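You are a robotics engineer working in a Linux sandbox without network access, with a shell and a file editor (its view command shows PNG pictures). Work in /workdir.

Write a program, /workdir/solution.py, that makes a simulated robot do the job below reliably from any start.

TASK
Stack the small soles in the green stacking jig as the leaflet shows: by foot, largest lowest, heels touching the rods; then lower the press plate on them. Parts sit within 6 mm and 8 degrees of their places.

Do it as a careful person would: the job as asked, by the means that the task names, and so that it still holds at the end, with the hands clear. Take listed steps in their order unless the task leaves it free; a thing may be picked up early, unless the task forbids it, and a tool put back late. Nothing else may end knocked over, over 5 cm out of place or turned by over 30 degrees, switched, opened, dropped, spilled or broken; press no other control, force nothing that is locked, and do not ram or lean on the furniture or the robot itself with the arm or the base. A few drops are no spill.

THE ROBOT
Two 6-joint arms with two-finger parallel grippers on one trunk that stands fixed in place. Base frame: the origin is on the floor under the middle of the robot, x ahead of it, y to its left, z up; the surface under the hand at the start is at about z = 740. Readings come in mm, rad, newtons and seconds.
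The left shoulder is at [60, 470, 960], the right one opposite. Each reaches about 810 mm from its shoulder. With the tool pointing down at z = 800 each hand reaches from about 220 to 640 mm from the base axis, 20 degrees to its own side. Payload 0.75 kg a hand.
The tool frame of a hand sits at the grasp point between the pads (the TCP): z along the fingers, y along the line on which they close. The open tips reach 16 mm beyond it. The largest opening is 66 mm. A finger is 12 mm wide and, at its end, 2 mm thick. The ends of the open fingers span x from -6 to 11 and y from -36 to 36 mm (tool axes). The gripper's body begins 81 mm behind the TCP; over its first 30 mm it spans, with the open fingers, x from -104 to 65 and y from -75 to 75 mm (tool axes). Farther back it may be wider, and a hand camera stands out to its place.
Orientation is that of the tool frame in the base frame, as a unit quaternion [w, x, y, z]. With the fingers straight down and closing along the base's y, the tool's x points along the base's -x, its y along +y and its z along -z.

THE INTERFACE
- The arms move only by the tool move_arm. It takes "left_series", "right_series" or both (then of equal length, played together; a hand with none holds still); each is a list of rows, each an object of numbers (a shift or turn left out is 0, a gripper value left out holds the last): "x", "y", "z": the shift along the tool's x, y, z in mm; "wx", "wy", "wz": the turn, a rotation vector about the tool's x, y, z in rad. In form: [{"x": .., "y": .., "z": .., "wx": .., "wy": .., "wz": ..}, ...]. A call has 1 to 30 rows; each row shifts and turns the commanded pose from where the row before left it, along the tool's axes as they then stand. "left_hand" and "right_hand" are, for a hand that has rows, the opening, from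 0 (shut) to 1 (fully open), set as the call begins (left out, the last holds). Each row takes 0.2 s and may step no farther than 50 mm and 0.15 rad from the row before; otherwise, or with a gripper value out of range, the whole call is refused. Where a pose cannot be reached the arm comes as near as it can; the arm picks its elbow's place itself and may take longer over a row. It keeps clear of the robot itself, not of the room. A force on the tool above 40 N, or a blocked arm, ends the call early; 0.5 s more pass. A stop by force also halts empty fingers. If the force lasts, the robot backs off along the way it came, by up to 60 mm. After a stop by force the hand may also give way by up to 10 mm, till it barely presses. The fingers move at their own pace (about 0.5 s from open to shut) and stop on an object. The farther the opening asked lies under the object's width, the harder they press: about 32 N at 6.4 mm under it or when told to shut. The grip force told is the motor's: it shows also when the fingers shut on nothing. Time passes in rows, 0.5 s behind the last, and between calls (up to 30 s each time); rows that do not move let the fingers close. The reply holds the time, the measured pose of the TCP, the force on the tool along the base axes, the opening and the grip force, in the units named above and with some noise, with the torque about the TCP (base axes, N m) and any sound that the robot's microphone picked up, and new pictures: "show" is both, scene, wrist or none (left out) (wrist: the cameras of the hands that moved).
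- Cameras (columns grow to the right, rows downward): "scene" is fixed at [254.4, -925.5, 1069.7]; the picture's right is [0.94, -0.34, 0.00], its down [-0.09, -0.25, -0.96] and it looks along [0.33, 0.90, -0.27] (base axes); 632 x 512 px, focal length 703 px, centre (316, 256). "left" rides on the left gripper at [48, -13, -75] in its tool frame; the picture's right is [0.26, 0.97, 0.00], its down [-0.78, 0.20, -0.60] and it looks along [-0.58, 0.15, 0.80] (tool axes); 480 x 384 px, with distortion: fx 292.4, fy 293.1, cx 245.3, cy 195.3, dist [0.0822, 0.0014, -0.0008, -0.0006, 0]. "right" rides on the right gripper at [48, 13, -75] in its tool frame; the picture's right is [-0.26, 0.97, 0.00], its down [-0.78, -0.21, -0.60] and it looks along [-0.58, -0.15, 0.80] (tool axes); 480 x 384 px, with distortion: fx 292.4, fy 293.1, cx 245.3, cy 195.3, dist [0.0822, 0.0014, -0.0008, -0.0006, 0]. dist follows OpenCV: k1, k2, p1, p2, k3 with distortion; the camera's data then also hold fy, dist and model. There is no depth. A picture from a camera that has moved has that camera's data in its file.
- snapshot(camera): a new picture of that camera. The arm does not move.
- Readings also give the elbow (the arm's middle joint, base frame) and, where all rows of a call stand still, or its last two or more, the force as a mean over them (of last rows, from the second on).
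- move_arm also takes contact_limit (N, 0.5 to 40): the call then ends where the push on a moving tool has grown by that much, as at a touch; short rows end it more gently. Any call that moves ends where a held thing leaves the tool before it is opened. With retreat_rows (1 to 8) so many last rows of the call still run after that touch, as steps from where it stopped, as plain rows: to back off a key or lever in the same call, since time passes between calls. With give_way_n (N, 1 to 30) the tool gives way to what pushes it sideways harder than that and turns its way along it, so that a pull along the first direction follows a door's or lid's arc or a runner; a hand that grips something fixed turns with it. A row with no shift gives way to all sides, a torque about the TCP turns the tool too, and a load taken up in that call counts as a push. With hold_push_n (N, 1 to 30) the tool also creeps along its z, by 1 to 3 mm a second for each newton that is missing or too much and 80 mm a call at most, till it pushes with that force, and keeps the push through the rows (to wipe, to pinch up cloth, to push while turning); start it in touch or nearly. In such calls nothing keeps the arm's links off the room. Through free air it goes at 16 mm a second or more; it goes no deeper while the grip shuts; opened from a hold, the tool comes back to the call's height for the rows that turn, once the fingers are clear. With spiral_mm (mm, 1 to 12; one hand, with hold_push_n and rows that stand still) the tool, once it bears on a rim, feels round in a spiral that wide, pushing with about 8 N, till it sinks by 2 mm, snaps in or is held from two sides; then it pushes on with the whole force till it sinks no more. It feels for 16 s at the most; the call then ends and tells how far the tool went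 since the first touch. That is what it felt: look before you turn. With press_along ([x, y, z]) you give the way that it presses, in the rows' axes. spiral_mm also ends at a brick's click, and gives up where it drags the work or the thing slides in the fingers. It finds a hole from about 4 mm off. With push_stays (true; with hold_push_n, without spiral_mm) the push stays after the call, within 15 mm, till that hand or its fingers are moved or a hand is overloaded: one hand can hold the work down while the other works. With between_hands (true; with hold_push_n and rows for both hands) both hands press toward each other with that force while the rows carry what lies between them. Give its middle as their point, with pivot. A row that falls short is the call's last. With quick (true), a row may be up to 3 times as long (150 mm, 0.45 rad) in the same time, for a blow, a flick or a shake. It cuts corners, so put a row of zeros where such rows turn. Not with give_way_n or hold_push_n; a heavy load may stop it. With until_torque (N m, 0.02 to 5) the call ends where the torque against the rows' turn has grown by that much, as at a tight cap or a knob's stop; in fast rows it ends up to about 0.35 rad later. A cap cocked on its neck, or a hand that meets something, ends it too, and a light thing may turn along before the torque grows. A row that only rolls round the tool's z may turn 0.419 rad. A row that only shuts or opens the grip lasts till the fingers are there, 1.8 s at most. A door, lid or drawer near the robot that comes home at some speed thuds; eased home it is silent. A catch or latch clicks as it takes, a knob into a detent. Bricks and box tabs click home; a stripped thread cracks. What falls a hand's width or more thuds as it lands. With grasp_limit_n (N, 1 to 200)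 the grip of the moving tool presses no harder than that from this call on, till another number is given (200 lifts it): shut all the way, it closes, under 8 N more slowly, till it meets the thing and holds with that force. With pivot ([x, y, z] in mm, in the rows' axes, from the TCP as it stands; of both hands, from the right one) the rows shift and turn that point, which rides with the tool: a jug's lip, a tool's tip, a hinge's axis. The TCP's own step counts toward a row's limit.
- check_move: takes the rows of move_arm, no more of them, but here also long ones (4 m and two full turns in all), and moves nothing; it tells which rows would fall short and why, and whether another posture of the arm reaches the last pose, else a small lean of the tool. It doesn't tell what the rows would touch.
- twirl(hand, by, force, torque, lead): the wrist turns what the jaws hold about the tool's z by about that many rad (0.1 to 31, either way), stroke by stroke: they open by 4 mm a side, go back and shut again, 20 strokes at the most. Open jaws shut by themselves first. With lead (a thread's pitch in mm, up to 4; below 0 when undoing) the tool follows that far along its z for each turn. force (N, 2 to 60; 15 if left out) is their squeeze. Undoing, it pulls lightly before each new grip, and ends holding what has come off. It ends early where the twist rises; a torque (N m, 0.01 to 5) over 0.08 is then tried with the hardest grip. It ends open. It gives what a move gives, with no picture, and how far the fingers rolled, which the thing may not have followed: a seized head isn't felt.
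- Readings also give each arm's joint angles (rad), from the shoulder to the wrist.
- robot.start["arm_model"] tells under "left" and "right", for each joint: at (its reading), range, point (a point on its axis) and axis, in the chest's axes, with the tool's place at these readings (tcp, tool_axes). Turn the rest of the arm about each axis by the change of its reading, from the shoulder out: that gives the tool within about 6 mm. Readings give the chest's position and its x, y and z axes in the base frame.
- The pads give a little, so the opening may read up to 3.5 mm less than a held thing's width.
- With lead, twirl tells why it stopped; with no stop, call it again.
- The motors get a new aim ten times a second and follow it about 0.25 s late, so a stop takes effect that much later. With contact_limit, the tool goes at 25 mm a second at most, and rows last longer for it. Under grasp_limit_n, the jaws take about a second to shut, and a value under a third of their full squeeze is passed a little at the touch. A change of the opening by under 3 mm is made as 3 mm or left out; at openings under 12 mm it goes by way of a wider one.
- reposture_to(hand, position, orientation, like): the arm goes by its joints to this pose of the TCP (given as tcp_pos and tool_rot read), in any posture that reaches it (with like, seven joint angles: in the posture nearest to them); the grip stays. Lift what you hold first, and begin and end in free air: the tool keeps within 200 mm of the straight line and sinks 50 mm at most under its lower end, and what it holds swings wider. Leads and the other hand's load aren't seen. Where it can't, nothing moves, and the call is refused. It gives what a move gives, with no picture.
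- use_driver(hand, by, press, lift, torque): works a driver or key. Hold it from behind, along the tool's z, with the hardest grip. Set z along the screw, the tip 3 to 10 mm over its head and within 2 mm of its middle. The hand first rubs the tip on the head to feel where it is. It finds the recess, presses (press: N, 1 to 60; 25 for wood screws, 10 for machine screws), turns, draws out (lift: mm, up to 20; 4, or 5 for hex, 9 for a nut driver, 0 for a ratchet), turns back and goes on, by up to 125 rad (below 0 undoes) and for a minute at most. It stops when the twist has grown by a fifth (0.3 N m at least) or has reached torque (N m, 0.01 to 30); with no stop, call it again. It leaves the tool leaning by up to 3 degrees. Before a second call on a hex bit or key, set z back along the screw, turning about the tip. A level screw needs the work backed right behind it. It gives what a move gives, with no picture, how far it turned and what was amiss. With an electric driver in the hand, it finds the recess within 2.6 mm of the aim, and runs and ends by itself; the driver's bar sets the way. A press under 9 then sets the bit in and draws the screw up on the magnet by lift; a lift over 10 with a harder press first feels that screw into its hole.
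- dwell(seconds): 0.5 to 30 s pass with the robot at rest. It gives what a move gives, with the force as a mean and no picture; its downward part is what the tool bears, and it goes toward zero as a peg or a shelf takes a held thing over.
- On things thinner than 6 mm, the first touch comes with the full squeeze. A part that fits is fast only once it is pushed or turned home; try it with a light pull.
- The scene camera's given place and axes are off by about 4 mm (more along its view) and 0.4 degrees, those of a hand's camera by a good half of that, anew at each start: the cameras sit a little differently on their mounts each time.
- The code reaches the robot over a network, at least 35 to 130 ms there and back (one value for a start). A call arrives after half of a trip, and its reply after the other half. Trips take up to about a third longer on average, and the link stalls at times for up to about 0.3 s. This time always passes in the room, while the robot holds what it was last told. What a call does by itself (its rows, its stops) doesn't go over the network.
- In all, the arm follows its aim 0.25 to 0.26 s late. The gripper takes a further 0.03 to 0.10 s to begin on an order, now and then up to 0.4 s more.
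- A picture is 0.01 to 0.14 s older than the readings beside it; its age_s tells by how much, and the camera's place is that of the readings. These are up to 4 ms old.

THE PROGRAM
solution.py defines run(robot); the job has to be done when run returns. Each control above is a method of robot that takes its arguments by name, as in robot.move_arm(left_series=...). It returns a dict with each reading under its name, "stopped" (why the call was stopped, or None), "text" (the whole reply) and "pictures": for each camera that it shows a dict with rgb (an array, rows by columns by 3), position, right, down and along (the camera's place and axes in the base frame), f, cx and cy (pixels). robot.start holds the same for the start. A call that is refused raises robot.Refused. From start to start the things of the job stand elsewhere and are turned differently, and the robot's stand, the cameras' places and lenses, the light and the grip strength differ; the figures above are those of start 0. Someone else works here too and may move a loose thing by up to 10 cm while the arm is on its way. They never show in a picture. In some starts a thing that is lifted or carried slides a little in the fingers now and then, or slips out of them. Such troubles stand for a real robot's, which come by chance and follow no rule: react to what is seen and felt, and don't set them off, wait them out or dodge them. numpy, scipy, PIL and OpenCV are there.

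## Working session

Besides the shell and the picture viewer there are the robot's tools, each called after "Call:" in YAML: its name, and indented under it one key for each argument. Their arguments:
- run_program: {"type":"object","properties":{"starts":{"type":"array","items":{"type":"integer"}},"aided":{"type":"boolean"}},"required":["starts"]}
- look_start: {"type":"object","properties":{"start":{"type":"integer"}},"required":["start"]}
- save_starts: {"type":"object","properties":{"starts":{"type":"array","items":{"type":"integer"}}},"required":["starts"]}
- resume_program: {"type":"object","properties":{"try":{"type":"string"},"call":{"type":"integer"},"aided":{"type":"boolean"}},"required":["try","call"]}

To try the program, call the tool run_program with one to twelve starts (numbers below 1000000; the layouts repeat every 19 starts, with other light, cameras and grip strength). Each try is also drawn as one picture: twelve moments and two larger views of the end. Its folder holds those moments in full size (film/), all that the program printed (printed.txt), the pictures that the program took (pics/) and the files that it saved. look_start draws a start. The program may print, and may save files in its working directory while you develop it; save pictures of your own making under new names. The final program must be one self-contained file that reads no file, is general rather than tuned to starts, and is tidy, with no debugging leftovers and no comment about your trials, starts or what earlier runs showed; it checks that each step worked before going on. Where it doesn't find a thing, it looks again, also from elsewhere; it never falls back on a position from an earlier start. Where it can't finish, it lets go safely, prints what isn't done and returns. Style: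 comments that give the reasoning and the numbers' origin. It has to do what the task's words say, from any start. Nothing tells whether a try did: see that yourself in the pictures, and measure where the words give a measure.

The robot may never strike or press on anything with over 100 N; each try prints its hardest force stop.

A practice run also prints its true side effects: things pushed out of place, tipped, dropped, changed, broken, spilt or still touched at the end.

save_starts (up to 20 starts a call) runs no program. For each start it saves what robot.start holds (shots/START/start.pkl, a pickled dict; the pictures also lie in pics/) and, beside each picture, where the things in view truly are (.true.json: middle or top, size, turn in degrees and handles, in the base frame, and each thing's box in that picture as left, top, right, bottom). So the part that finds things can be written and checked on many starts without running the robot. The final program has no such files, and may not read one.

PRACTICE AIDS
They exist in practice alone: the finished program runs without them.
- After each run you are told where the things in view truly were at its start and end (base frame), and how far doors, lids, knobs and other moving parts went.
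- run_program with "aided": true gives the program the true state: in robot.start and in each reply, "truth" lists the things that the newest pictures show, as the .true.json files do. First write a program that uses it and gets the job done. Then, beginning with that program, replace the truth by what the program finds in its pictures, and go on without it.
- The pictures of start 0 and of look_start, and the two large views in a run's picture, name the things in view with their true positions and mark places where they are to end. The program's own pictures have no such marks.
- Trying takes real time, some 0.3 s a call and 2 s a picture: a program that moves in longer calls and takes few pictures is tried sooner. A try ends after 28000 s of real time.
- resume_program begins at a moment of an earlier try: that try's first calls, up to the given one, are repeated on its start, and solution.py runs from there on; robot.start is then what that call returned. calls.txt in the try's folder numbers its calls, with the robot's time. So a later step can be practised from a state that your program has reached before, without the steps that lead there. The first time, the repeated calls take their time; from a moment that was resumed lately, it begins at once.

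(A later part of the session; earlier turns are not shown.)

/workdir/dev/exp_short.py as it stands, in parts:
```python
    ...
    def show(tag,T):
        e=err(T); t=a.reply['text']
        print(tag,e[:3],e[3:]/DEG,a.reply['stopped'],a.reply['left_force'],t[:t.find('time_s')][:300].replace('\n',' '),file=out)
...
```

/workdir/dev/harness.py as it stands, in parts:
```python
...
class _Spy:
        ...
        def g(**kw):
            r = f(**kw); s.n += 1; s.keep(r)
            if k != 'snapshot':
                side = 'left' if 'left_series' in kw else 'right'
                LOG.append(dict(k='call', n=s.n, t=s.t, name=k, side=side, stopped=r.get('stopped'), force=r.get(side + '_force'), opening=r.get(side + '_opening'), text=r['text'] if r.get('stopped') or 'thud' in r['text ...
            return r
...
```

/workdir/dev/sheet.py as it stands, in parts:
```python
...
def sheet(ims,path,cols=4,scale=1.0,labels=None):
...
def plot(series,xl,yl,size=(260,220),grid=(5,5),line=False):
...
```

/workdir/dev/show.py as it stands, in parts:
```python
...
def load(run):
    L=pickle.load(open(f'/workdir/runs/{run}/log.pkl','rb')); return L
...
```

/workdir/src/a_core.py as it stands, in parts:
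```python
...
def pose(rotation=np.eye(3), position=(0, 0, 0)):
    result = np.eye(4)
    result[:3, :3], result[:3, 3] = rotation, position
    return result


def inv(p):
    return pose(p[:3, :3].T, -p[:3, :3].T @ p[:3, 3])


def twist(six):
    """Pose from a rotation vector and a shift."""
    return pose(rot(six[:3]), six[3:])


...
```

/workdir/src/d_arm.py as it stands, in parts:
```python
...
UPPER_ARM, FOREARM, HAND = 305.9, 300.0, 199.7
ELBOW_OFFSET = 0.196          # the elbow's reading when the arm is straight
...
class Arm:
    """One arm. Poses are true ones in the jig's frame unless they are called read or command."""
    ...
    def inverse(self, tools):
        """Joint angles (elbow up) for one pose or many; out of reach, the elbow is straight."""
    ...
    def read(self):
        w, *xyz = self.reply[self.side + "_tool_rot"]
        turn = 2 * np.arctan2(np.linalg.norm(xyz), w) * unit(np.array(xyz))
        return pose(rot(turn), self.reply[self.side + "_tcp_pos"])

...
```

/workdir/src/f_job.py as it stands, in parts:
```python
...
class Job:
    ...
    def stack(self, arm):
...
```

View /workdir/runs/015_start8/film.png

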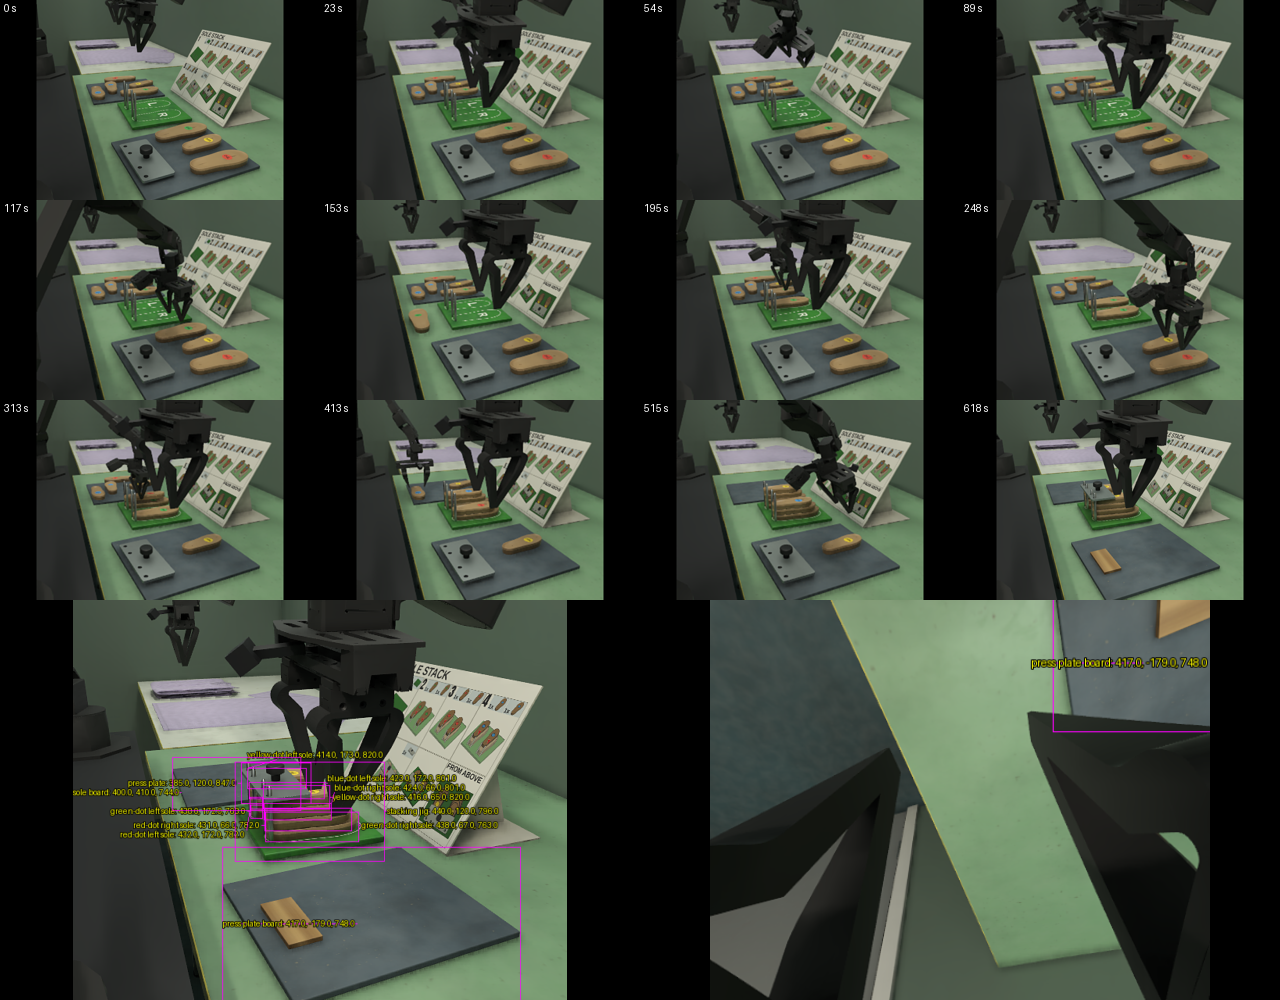

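View /workdir/v/a.png

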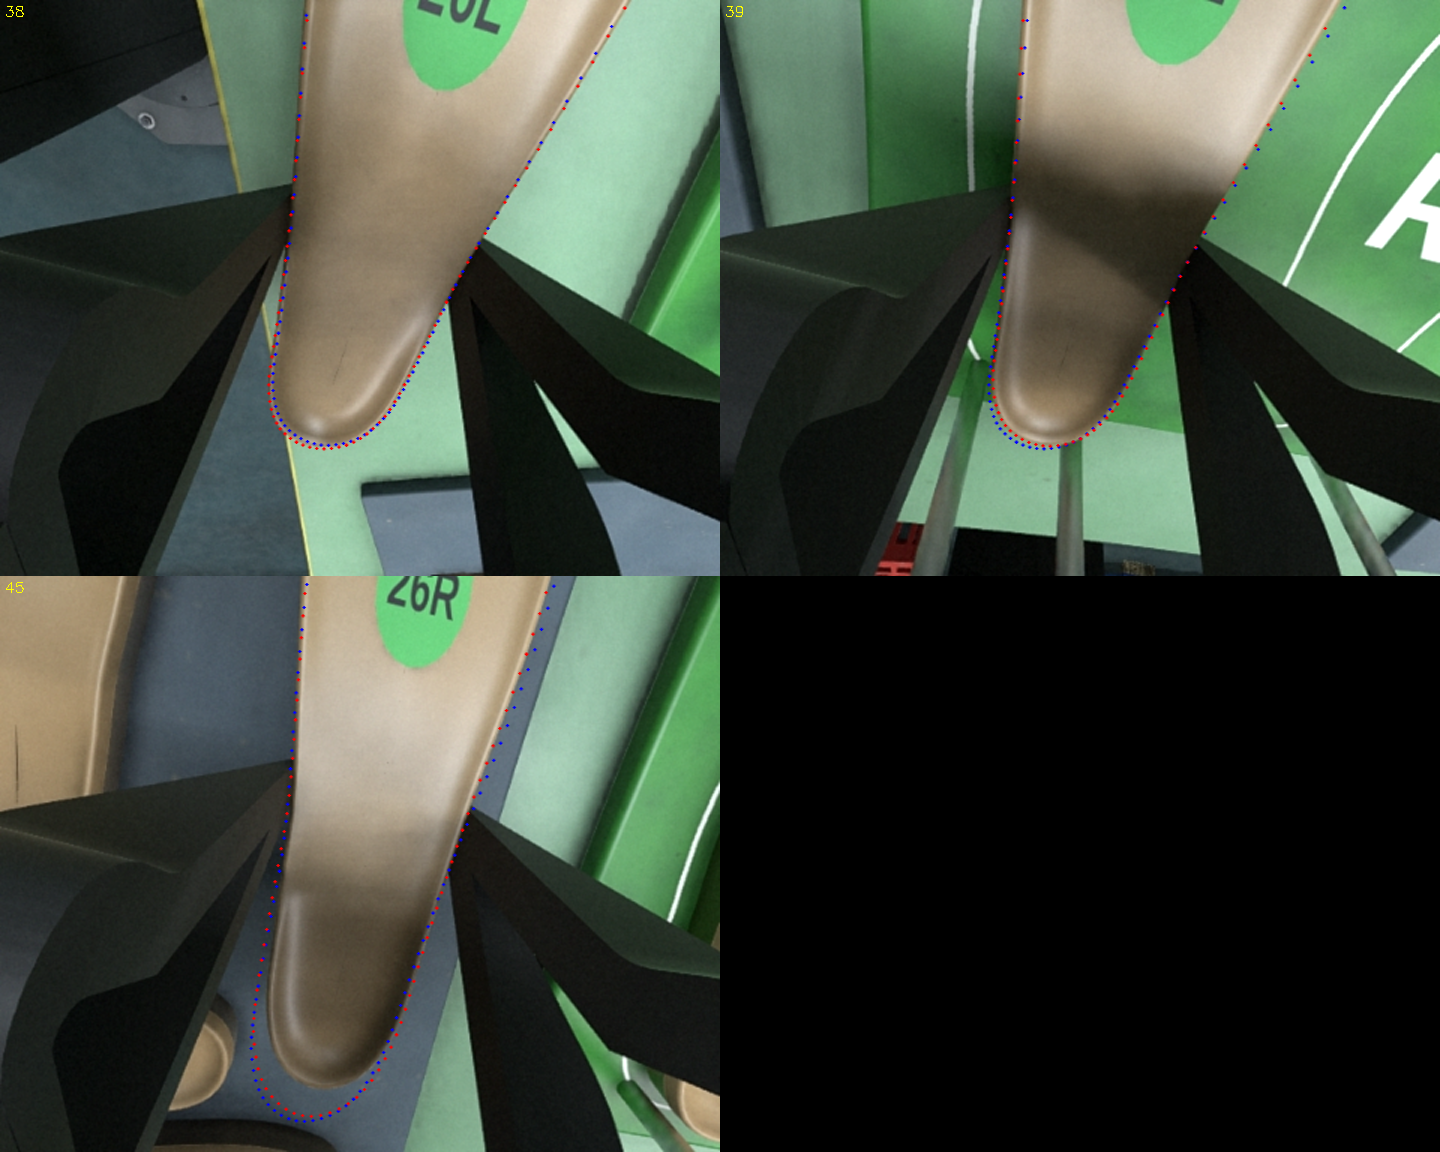

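```bash
cd /workdir && cat > dev/fric.py <<'EOF'
exec(open('/workdir/dev/show.py').read().split("if __name__")[0])
class R: pass
def arms(n):
    r=R(); r.start=pickle.load(open(f'/workdir/shots/{n%19}/start.pkl','rb')); return {s:Arm(r,s) for s in('left','right')}
def data(run):
    L=load(run); A=arms(0); out={'left':[],'right':[]}; last={s:np.zeros(6) for s in A}
    for e in L['log']:
        if e['k']!='play': continue
        a=A[e['side']]; qc=a.inverse(e['commands']); qr=a.inverse(e['read']); qb=a.inverse(e['before'])
        path=np.r_[[qb],qc]
        out[e['side']].append(dict(n=e['n'],qc=qc,qr=qr,qb=qb,e=qc[-1]-qr,moved=qr-qb,heading=e['heading'],opening=e['opening'],grip=bool(e['options']),reach=np.linalg.norm((e['read'][:3,3]-a.shoulder)[:2])))
    return out
if __name__=='__main__':
    ims=[]
    for run in sys.argv[1:]:
        D=data(run)
        for side in D:
            d=[x for x in D[side] if not x['grip']]
            for j in range(6):
                ser=[]
                for sg in (1,-1):
                    m=[x for x in d if x['heading'][j]==sg and sg*x['moved'][j]>.003]
                    ser.append(([x['reach'] for x in m],[x['e'][j]*1e3 for x in m]))
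                ims.append(plot(ser,(150,720),(-30,30),size=(250,230),grid=(100,10)))
    sheet(ims,'v/a.png',cols=6)
EOF
python3 dev/fric.py 015_start8 015_start1
```

```text
(no output)
```

View /workdir/v/a.png

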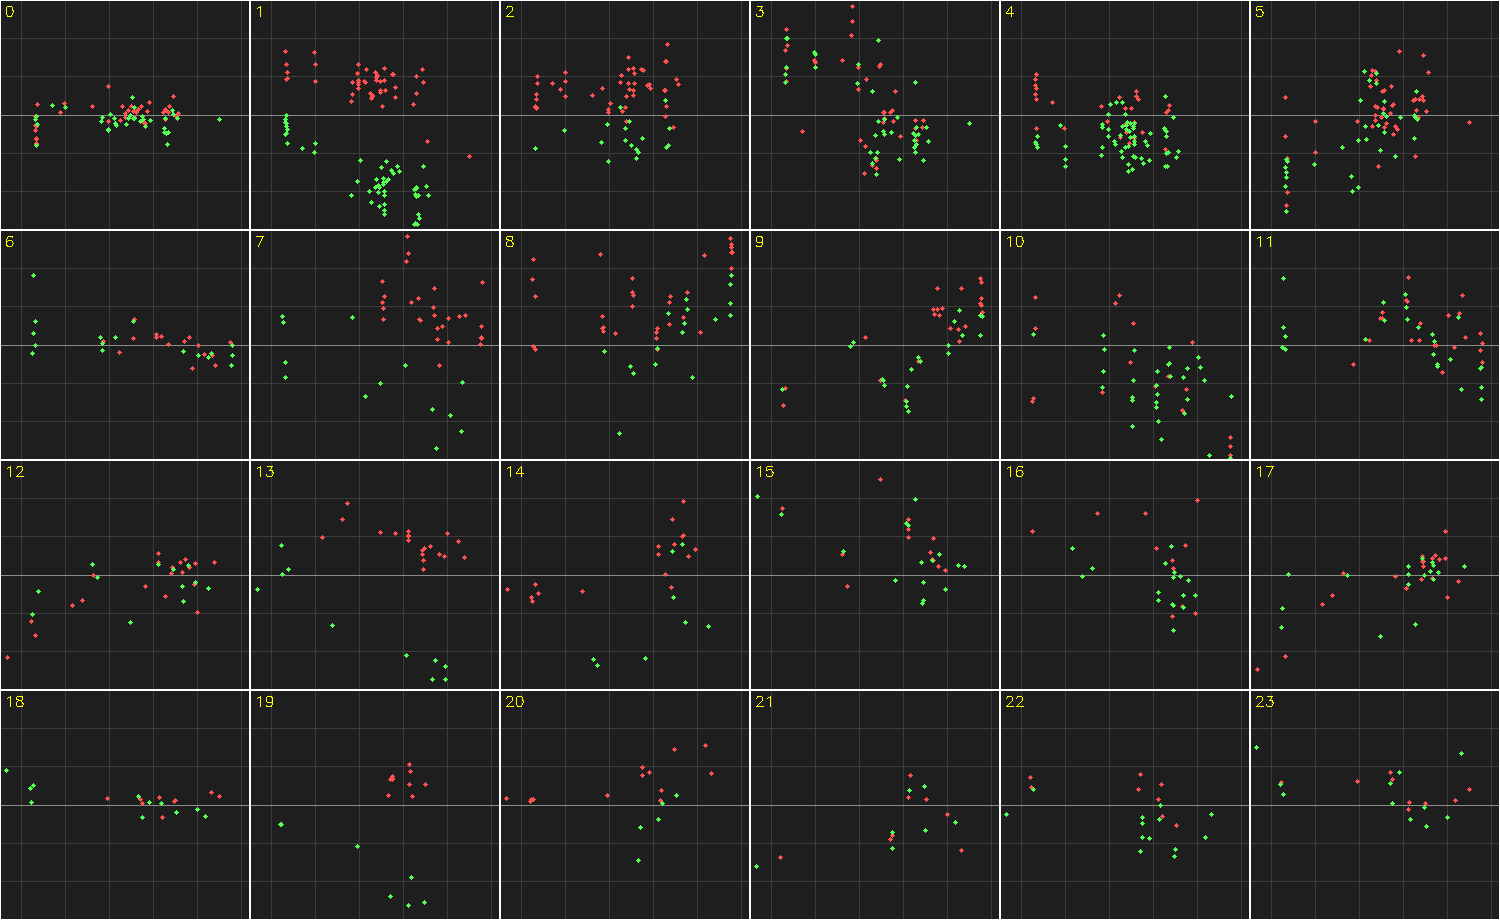

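```bash
cd /workdir && cat > dev/fric2.py <<'EOF'
exec(open('/workdir/dev/fric.py').read().split("if __name__=='__main__':\n    ims")[0])
A=arms(0)
def loads(q):
    # horizontal levers (m): upper arm, forearm, hand
    up=UPPER_ARM*np.sin(q[...,1]+ELBOW_OFFSET)/1e3; dip=q[...,1]+q[...,2]-np.pi/2; fo=FOREARM*np.cos(dip)/1e3
    hx=np.cos(q[...,4])*np.cos(dip)-np.sin(q[...,4])*np.cos(q[...,3])*np.sin(dip); hy=np.sin(q[...,4])*np.sin(q[...,3])
    return up,fo,hx*.2,hy*.2
def prep(run,side):
    L=load(run); a=A[side]; P=[]; log=L['log']; held=0
    for k,e in enumerate(log):
        if e['k']!='play' or e['side']!=side: continue
        nxt=log[k+1] if k+1<len(log) else {}
        if e['options']: held=list(e['options'].values())[0]==0
        bad=bool(e['options']) or (nxt.get('who') in('stack','lay','thread'))
        P.append(dict(n=e['n'],C=e['commands'],qb=a.inverse(e['before']),qr=a.inverse(e['read']),bad=bad,held=held))
    return a,[p for p in P if not p['bad']]
def band(q,p):
    up,fo,hx,hy=loads(q); f=np.zeros(q.shape)+p[:6]
    f[...,1]+=p[6]*np.abs(up*1.3+fo+.5*hx)+p[8]*hx; f[...,2]+=p[7]*np.abs(fo+.6*hx); return f*1e-3
def predict(a,P,x):
    about=pose(position=(450,0,850)); T0=about@twist(x[:6]*([1e-3]*3+[1]*3))@inv(about); out=[]
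    for p in P:
        qc=a.inverse(T0@p['C']); f=band(qc,x[6:15]); up,fo,hx,hy=loads(qc); sag=np.zeros(qc.shape)
        sag[:,1]=(x[15]*(up*1.3+fo+.5*hx)+x[17]*p['held']*(up+fo+hx)+x[19])*1e-3; sag[:,2]=(x[16]*(fo+.6*hx)+x[18]*p['held']*(fo+hx))*1e-3
        q=p['qb'].copy()
        for c,ff in zip(qc+sag,f): q=np.clip(q,c-ff,c+ff)
        out.append(q-p['qr'])
    return np.array(out)*1e3
if __name__=='__main__':
  for run in sys.argv[1:]:
    for side in('left','right'):
        a,P=prep(run,side); x0=np.r_[np.zeros(6),2,3,3,2,2,2,15,5,0,0,0,0,0,0]
        r=least_squares(lambda x:np.r_[predict(a,P,x).ravel(),.03*(x-x0)],x0,loss='soft_l1',f_scale=1.5,max_nfev=25,diff_step=None)
        e=predict(a,P,r.x); print(run,side,len(P),'T0',r.x[:6],'f0',r.x[6:12],'fl',r.x[12:15],'sag',r.x[15:]); print('   sd',e.std(0),'med',np.median(abs(e),0))
EOF
python3 dev/fric2.py 015_start8 015_start1
```

```text
015_start8 left 111 T0 [-13.21 -17.09   0.13   3.08  -2.18  12.76] f0 [2.44 5.57 7.05 1.54 4.6  2.78] fl [ 14.76   4.9  -15.85] sag [39.09 27.88  3.83 -8.62  1.13]
   sd [2.45 3.35 4.51 3.39 4.45 5.26] med [1.33 2.   1.92 1.74 3.17 2.42]
015_start8 right 61 T0 [ 16.45 -16.02   0.64   3.34   3.68  19.09] f0 [ 2.31 -0.58  6.3   1.96 -5.06  1.16] fl [23.17  6.93 23.11] sag [ 26.88  66.14   4.07 -10.7    4.81]
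   sd [ 3.03  6.18  8.74  4.15 10.5   5.07] med [0.85 2.89 4.71 2.26 7.41 3.29]
015_start1 left 42 T0 [-20.29 -11.83   3.76   2.08  -3.15  12.17] f0 [ 2.42  2.56 16.    1.86  3.83  1.54] fl [ 22.97 -16.49  -3.1 ] sag [34.9  31.12  2.4  -7.6   1.93]
   sd [2.52 3.52 4.7  2.59 5.82 3.99] med [1.39 1.18 3.29 1.25 3.72 2.8 ]
015_start1 right 24 T0 [13.46 -7.13 -1.    1.34  2.9   8.83] f0 [2.17 1.8  3.84 2.26 5.06 1.83] fl [ 25.4    3.76 -28.03] sag [32.61 10.29  1.24 19.85  0.57]
   sd [1.82 5.53 2.85 3.32 3.78 4.31] med [0.64 0.56 1.09 1.63 2.08 2.51]
```

```bash
cd /workdir && cat > dev/fric3.py <<'EOF'
exec(open('/workdir/dev/fric2.py').read().split("def band")[0])
def levers(q,com):
    """drop (m) per rad of: elbow, wrist, hand-com relative to wrist, tool point; for each joint"""
    q=np.atleast_2d(q); n=len(q); dip=q[:,1]+q[:,2]-np.pi/2
    def Ry(t): c,s=np.cos(t),np.sin(t); o=np.zeros((n,3,3)); o[:,0,0]=o[:,2,2]=c; o[:,0,2]=s; o[:,2,0]=-s; o[:,1,1]=1; return o
    def Rx(t): c,s=np.cos(t),np.sin(t); o=np.zeros((n,3,3)); o[:,1,1]=o[:,2,2]=c; o[:,1,2]=-s; o[:,2,1]=s; o[:,0,0]=1; return o
    F=Ry(dip); G=F@Rx(q[:,3]); H=G@Ry(q[:,4])@Rx(q[:,5]); 
    ax=np.stack([0*F[:,:,0],F[:,:,1],F[:,:,1],F[:,:,0],G[:,:,1],H[:,:,0]],1)
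    hand=-np.cross(ax,(H@com)[:,None])[...,2]; tip=-np.cross(ax,H[:,None,:,0]*.2)[...,2]
    up=np.zeros((n,6)); up[:,1]=.306*np.sin(q[:,1]+ELBOW_OFFSET); fo=np.zeros((n,6)); fo[:,1]=fo[:,2]=.3*np.cos(dip)
    return up,fo,hand,tip
# g: [wu, wh, comx, comz, load, c1..c5 (compliance), mu1..mu5, f0 0..5]
g0=np.r_[1.3,.5,0,0,.02, 35,30,60,60,60, .4,.2,.2,.2,.2, 2,3,4,2,2,2, .1]
def model(qc,g,held):
    up,fo,hand,tip=levers(qc,np.array([.2*g[1],g[2],g[3]])); tau=g[0]*up+fo+hand+(g[4] if held==1 else g[21] if held==2 else 0)*(up+fo+tip)
    sag=tau*np.r_[0,g[5:10]]; return sag*1e-3,(g[15:21]+np.r_[0,g[10:15]]*np.abs(sag))*1e-3
def predict(a,P,x,g):
    about=pose(position=(450,0,850)); T0=about@twist(x[:6]*([1e-3]*3+[1]*3))@inv(about); out=[]
    C=np.concatenate([p['C'][-12:] for p in P]); QC=a.inverse(T0@C); M={h:model(QC,g,h) for h in(0,1)}; k=0
    for p in P:
        n=len(p['C'][-12:]); sag,f=M[int(p['held'])]; q=p['qb'].copy()
        if len(p['C'])>12: q=p['q12']
        for c,ff in zip(QC[k:k+n]+sag[k:k+n],f[k:k+n]): q=np.clip(q,c-ff,c+ff)
        out.append(q-p['qr']); k+=n
    return np.array(out)*1e3
if __name__=='__main__':
    S=[prep(run,side) for run in sys.argv[1:] for side in('left','right')]
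    for a,P in S:
        for p in P:
            if len(p['C'])>12: p['q12']=a.inverse(p['C'][-13])
    def res(x): return np.concatenate([predict(a,P,x[len(g0)+6*k:][:6],x[:len(g0)]).ravel() for k,(a,P) in enumerate(S)]+[.01*(x-x0)])
    x0=np.r_[g0,np.concatenate([[-13*a.sign,-13,0,2,0,10] for a,P in S])]
    r=least_squares(res,x0,loss='soft_l1',f_scale=1.5,max_nfev=20,x_scale='jac'); g=r.x[:len(g0)]
    np.set_printoptions(precision=3); print('w',g[:5],'c',g[5:10],'mu',g[10:15],'f0',g[15:21]); np.set_printoptions(precision=2)
    for k,(a,P) in enumerate(S):
        x=r.x[len(g0)+6*k:][:6]; e=predict(a,P,x,g); print(a.side,x,'sd',e.std(0),'med',np.median(abs(e),0))
    pickle.dump((r.x,S),open('/tmp/fric.pkl','wb'))
EOF
time python3 dev/fric3.py 015_start8 015_start1
```

```text
w [ 1.096  0.249 -0.001  0.002  0.068] c [ 42.763  28.159 279.225  94.775  15.493] mu [  0.548   0.403  -0.082  -1.073 -34.466] f0 [2.367 2.202 5.106 1.594 4.45  2.523]
left [-13.6  -16.7    0.35   3.19  -2.33  12.66] sd [2.47 3.48 4.51 3.32 4.41 5.25] med [1.26 1.88 1.95 1.56 3.18 2.82]
right [ 14.14 -14.09  -0.22   2.48   2.58  17.12] sd [ 3.01  6.    9.29  4.34 10.78  5.41] med [0.65 2.28 5.16 2.22 6.69 3.29]
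left [-20.16 -12.41   3.56   2.1   -3.02  12.25] sd [2.49 3.56 5.32 2.53 5.85 3.94] med [1.51 1.82 3.29 1.08 3.31 3.14]
right [15.06 -9.53 -0.83  1.74  3.22 10.67] sd [1.86 6.03 3.41 3.34 3.78 4.43] med [0.76 1.76 1.63 1.9  2.56 2.16]
real	0m7.470s
user	0m8.934s
sys	0m0.147s
```

```bash
cd /workdir && cat > /tmp/a.py <<'EOF'
exec(open('/workdir/dev/fric3.py').read().split("if __name__=='__main__':\n    S=")[0])
x,S=pickle.load(open('/tmp/fric.pkl','rb')); g=x[:len(g0)]
np.set_printoptions(precision=0,suppress=True,linewidth=200)
for k in (1,):
    a,P=S[k]; xx=x[len(g0)+6*k:][:6]; e=predict(a,P,xx,g); about=pose(position=(450,0,850)); T0=about@twist(xx*([1e-3]*3+[1]*3))@inv(about)
    for p,ee in zip(P,e):
        qc=a.inverse(T0@p['C'][-1]); print(p['n'],len(p['C']),int(p['held']),'q',np.round(p['qr']*100),'mv',(p['qr']-p['qb'])*1e3,'c-r',(qc-p['qr'])*1e3,'res',ee)
EOF
python3 /tmp/a.py
```

```text
1 11 0 q [ 22. -43. 213.   1. 144.  22.] mv [-715. -842. 1029.   11. -201. -710.] c-r [ -5. -11. -19.  -0.  19.  -5.] res [ -4.  -9. -19.  -1.  23.  -3.]
17 17 0 q [110.  49. 130.  -9.  73. 252.] mv [ 879.  921. -835.  -98. -709. 2307.] c-r [  1. -10. -13.  -7.  15.   9.] res [  0.  -2. -13.  -5.  19.   7.]
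19 6 0 q [106.  83.  74.  -7.  94. 281.] mv [ -41.  343. -558.   18.  209.  289.] c-r [ -2. -13.  -9.  -1.   6.  -5.] res [ 0. 19. -8.  1. 10. -8.]
22 42 0 q [  94.   90.   82.   -1.   84. -263.] mv [ -119.    66.    80.    56.  -101. -5439.] c-r [ -5. -14.  -5.   7.   7. -10.] res [-3. -4. -5.  5. 12. -8.]
24 6 0 q [  94.   54.  125.    0.   78. -264.] mv [  -1. -363.  428.   15.  -57.  -14.] c-r [  2. -36. -17.  -0.  12.  -2.] res [ -1.   2. -17.  -2.  17.   0.]
26 17 0 q [ 89.  87.  72.  -5. 137. -91.] mv [ -44.  329. -526.  -49.  590. 1734.] c-r [ -2. -10. -16.  -4.  14.   2.] res [  0.   1. -16.  -3.  19.   4.]
28 13 0 q [106.  76. 105. -10.  95.  68.] mv [ 165. -111.  333.  -56. -426. 1581.] c-r [ -2. -22.   4.   1.   9.  -1.] res [ -4. -13.   4.   4.  13.  -3.]
30 11 0 q [ 88.  24. 158.  -8. 136.  50.] mv [-173. -517.  523.   27.  410. -179.] c-r [  3. -32. -16.   0.  28.   2.] res [  5.  -1. -16.   0.  24.   4.]
32 19 0 q [ 97.   4. 217. -17.  55. 275.] mv [  84. -198.  597.  -93. -812. 2250.] c-r [  2. -16.  -8.  -1.  22.  -5.] res [  1. -12.  -9.   1.  26.  -8.]
34 7 0 q [109.   1. 186. -16.  90. 283.] mv [ 125.  -31. -312.    8.  358.   80.] c-r [  1.  -6. -41.  -2.  31.   3.] res [ -2.  -1. -23.   1.  29.   1.]
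36 8 0 q [ 69.  10. 173. -15.  94. 278.] mv [-402.   92. -132.   14.   32.  -47.] c-r [  6. -12. -26.  -8.  23.   7.] res [ 8. -7. -8. -5. 21.  9.]
38 12 0 q [126.  59.  98. -11. 120. 297.] mv [ 573.  485. -746.   38.  266.  194.] c-r [ -3.  -5. -38.   0.  23.  -7.] res [ -6.   3. -20.  -0.  21.  -8.]
40 15 0 q [ 23. -40. 211.  -6. 145.  19.] mv [-1037.  -983.  1128.    48.   249. -2782.] c-r [ -8. -19. -19.  -1.  28. -11.] res [ -6.  -2. -19.  -1.  24.  -9.]
52 30 0 q [  83.   76.  118.  -14.  118. -245.] mv [  605.  1162.  -931.   -82.  -274. -2641.] c-r [  0.  -9. -10.  -3.  11.  -0.] res [  0.  -1. -11.  -1.  16.  -3.]
55 4 0 q [  83.   83.  119.  -15.  109. -245.] mv [ -0.  62.  10.  -5. -81.   4.] c-r [  0. -17.   0.  -4.   7.   4.] res [ 0. -8. -0. -1. 12.  1.]
57 2 0 q [  83.   83.  120.  -15.  109. -244.] mv [ 1. -1.  6. -0. -5.  2.] c-r [  1. -36.  -2.  -4.  11.   5.] res [-1.  1. -2. -1.  7.  2.]
58 4 0 q [  83.   86.  121.  -15.  104. -243.] mv [ -1.  35.  11.  -2. -50.  11.] c-r [  1. -17.  -6.  -3.  14.  -1.] res [ 1. -9. -6. -1. 19. -3.]
60 5 1 q [  83.   81.  118.  -14.  114. -245.] mv [  1. -52. -31.   8. 106. -16.] c-r [  2. -54.  -7.  -4.   8.   3.] res [ -0. -13.  10.  -4.   4.   5.]
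64 62 1 q [125.  99.  86.  -6. 125. 279.] mv [ 414.  181. -325.   79.  106. 5239.] c-r [  1. -23.  10.  -1.  -1.   1.] res [  2. -13.  11.  -2.   4.   3.]
69 7 0 q [124.  96.  86.  -3. 130. 277.] mv [ -0. -81. -30.  -1. 125.   5.] c-r [ -2. -43.  -9.  -1.   7.   1.] res [ 0. -1.  8.  1.  3. -1.]
70 19 0 q [ 21. -40. 211.  -5. 145.  17.] mv [-1036. -1361.  1253.   -17.   158. -2594.] c-r [ -2. -23.  -6.  -1.  20.  -8.] res [ 0. -6. -6. -1. 16. -6.]
124 16 0 q [  44.   47.  151.   -8.  121. -100.] mv [  230.   871.  -606.   -27.  -246. -1178.] c-r [  6.  -8. -10.  -3.  15.   2.] res [  4.  -1. -10.  -1.  19.   4.]
126 17 0 q [  51.   55.  157.   -9.  107. -271.] mv [   69.    84.    61.   -14.  -136. -1706.] c-r [  2. -14.   2.  -2.   6.   2.] res [ 0. -7.  1. -0. 10. -1.]
129 4 0 q [  51.   61.  161.   -9.   97. -270.] mv [  -1.   54.   40.   -1. -107.    5.] c-r [  3. -14.   5.  -5.   1.   2.] res [ 1. -7.  4. -3.  5. -1.]
131 2 0 q [  51.   61.  161.   -9.   96. -271.] mv [ 0. -1.  5. -0. -4. -1.] c-r [  3. -31.   8.  -8.  -7.   5.] res [ 1.  1.  7. -6. -3.  3.]
132 4 0 q [  51.   65.  163.  -11.   89. -270.] mv [  1.  44.  14. -12. -68.   7.] c-r [  3. -10.   3.  -0.  -0.   3.] res [ 0. -3.  1.  2.  4.  1.]
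134 5 1 q [  51.   57.  162.   -9.   99. -270.] mv [  0. -78. -10.   6. 108.   3.] c-r [  1. -34. -16.  -2.  10.   2.] res [-0.  1. -0. -3.  6. -0.]
137 57 1 q [125. 101.  83. -10. 132. 274.] mv [ 743.  440. -791.   -4.  327. 5436.] c-r [  0. -10.  -3.  -1.   7.   0.] res [-1.  0. -3.  2. 11. -2.]
142 7 0 q [124.  96.  84.  -7. 137. 272.] mv [ -2. -80. -30.   2. 129.  -4.] c-r [  0. -32. -19.  -3.   2.   3.] res [ 2. 10. -2. -2. -2.  4.]
143 18 0 q [ 20. -42. 212.  -5. 145.  17.] mv [-1043. -1387.  1283.    25.    82. -2548.] c-r [10. -9.  4. -5.  2.  7.] res [13.  8.  4. -5. -2. 10.]
280 15 0 q [ 62.  69. 111.  -8. 140. 163.] mv [  417.  1113. -1015.   -34.   -54.  1458.] c-r [ 2. -7.  2. -3. -7. -1.] res [ 1.  1.  2.  1. -3. -4.]
283 34 0 q [  71.   54.  165.  -35.   70. -246.] mv [   88.  -155.   543.  -270.  -701. -4089.] c-r [ 3.  0. -7. -7.  4.  5.] res [ 1.  8. -8. -4.  8.  2.]
286 4 0 q [  71.   62.  165.  -39.   63. -241.] mv [  3.  79.   4. -29. -66.  39.] c-r [ 2. -5. -7. -5. -3.  1.] res [-0.  2. -4. -1.  2. -2.]
287 2 0 q [  71.   61.  166.  -39.   63. -242.] mv [ 0. -0.  2.  2. -6. -4.] c-r [  2. -24.  -9.  -1.  -1.  -1.] res [-0.  0. -2. -1.  3.  1.]
288 2 0 q [  71.   62.  165.  -39.   63. -241.] mv [ 2.  1. -7. -3.  4.  7.] c-r [ -0. -28. -10.   3.  -5.  -7.] res [-2. -1.  5.  3. -4. -7.]
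290 2 0 q [  71.   61.  165.  -39.   62. -242.] mv [-0. -2.  3.  2. -7. -7.] c-r [ -1. -30.  -5.   2.   1.  -4.] res [ 0.  2. -3.  3.  5. -2.]
291 4 0 q [  71.   65.  165.  -41.   59. -239.] mv [ -0.  40.  -3. -21. -39.  26.] c-r [-2. -3.  1. -6. -7.  6.] res [ 0.  4.  3. -2. -2.  3.]
292 2 0 q [  71.   66.  166.  -42.   57. -238.] mv [ -1.   4.  13. -11. -18.  13.] c-r [-2.  1. -8.  1.  6. -1.] res [ 0.  8. -9.  4. 11. -3.]
294 5 1 q [  71.   58.  165.  -36.   68. -245.] mv [  0. -78. -12.  57. 107. -64.] c-r [ -1. -31. -15.  -5.   3.   3.] res [-0.  6.  1. -4.  2.  6.]
296 15 1 q [ 107.  104.   59.  -28.  126. -203.] mv [  356.   454. -1061.    82.   577.   413.] c-r [ -5.   0. -33.   2.   8.  -5.] res [ -7.  11. -14.   5.  12.  -8.]
299 2 1 q [ 113.  103.   67.  -36.  125. -192.] mv [-0. -3. 35.  8. -8. 11.] c-r [ -1. -21.  11.  -3.  -8.   1.] res [ 0.  3. 11.  1. -3. -1.]
303 7 0 q [ 112.  102.   60.  -36.  135. -196.] mv [-13. -29. -95.  13. 117. -56.] c-r [ -3. -43.   7.  -0.  -8.  -2.] res [ -1.   0.   8.   3. -10.   1.]
305 10 0 q [  97.   65.  112.   -4.   79. -293.] mv [-145. -367.  511.  320. -553. -960.] c-r [ -2. -40.  11.  10. -15. -10.] res [  1.  -0.  12.   9. -11.  -8.]
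307 11 0 q [  81.   11.  206.   -5.   78. -275.] mv [-165. -537.  943.  -10.  -14.  176.] c-r [  2.  -2.  11.   0. -15.   4.] res [  3.   2.  10.  -2. -10.   7.]
311 37 0 q [ 64.  21. 229. 111.  49. 130.] mv [-163.   97.  227. 1162. -293. 4049.] c-r [-1. -0. -1.  6. -1. -4.] res [ 1.  4. -2.  1.  2. -2.]
314 6 0 q [ 64.  32. 229. 133.  45. 106.] mv [  -2.  106.    6.  232.  -33. -255.] c-r [-2.  2. -2.  7. -1. -7.] res [ 0.  6. -4.  3.  1. -5.]
316 2 0 q [ 64.  32. 229. 131.  45. 107.] mv [ -0.   5.   0. -13.  -2.  13.] c-r [ -4.  -1. -11.  11.   1. -12.] res [ -1.   3.  -0.  10.   2. -13.]
317 2 0 q [ 64.  32. 229. 133.  45. 105.] mv [ -1.   0.  -1.  17.   1. -17.] c-r [ -4. -19. -12.   2.   0.  -4.] res [-2. -0. -0. -2. -1. -2.]
318 7 0 q [ 64.  40. 228. 148.  45.  89.] mv [  -0.   77.  -10.  145.   -8. -167.] c-r [ -5.  -3.  -6.  22.   2. -20.] res [ -2.   1.   5.  18.   3. -18.]
320 10 1 q [ 63.  26. 229. 118.  48. 122.] mv [  -6. -141.    4. -316.   31.  346.] c-r [  1. -25.  -3.   6.  -3.  -3.] res [ 4.  1. -3.  3. -8. -5.]
322 21 1 q [103.  93.  73.  12.  95. 273.] mv [  402.   676. -1557. -1057.   478.  1520.] c-r [  1. -12. -14.  -5.  -6.   8.] res [-1. -1.  5. -5. -4.  5.]
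326 2 1 q [103.  95.  76.  12.  90. 273.] mv [ 0.  5. -0. -1. -4.  3.] c-r [  2. -13.   6.  13. -15.  -8.] res [ -0.  -2.   6.  10. -11.  -6.]
327 2 1 q [103.  94.  77.  14.  90. 272.] mv [ -0.  -1.  12.  19.  -2. -15.] c-r [  2. -31.   2.   2. -16.  -0.] res [  0.   1.   2.  -1. -12.   2.]
328 2 1 q [103.  94.  78.  14.  89. 272.] mv [-0. -1.  9.  1. -8. -2.] c-r [  2. -33. -16.  -9.  -9.  10.] res [  0.   1.  -9. -10.  -4.   8.]
329 2 1 q [103.  94.  77.  13.  89. 273.] mv [  1.   1.  -9. -17.   4.  13.] c-r [  2. -35. -17.  -0.  -5.   4.] res [-0. -1.  2. -1. -3.  2.]
330 2 1 q [104.  94.  78.  13.  89. 273.] mv [ 1. -1.  2. -0. -2. -2.] c-r [  2. -36. -22.   8.  -0.  -0.] res [-1.  1. -3.  5.  2.  2.]
331 2 1 q [104.  95.  77.  13.  90. 273.] mv [ 1.  2. -6.  4.  6.  2.] c-r [  0. -39. -21.   9.  -2.  -4.] res [-1. -2. -2.  6. -0. -2.]
332 2 1 q [104.  94.  76.  14.  90. 273.] mv [ -1.  -2. -10.   3.   7.  -2.] c-r [  0. -40. -10.   8. -10.  -5.] res [ 1.  2.  9.  4. -7. -3.]
333 2 1 q [103.  94.  77.  14.  90. 273.] mv [-0.  0.  6.  2. -9. -1.] c-r [  0. -41.  -2.   5.  -9.  -6.] res [ 0. -0. -1.  2. -5. -4.]
339 7 0 q [103.  93.  67.  13. 100. 274.] mv [  -0.  -32. -136.  -26.  167.   37.] c-r [ -2. -52.   9.  -0. -18.   6.] res [ -0.  -9.  27.  -0. -17.   3.]
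341 18 0 q [ 21. -44. 214.  -4. 144.  18.] mv [ -823. -1365.  1476.  -170.   442. -2565.] c-r [-10.  -8.  -1.  -0.   1. -11.] res [-8.  9. -1.  2. -3. -8.]
```

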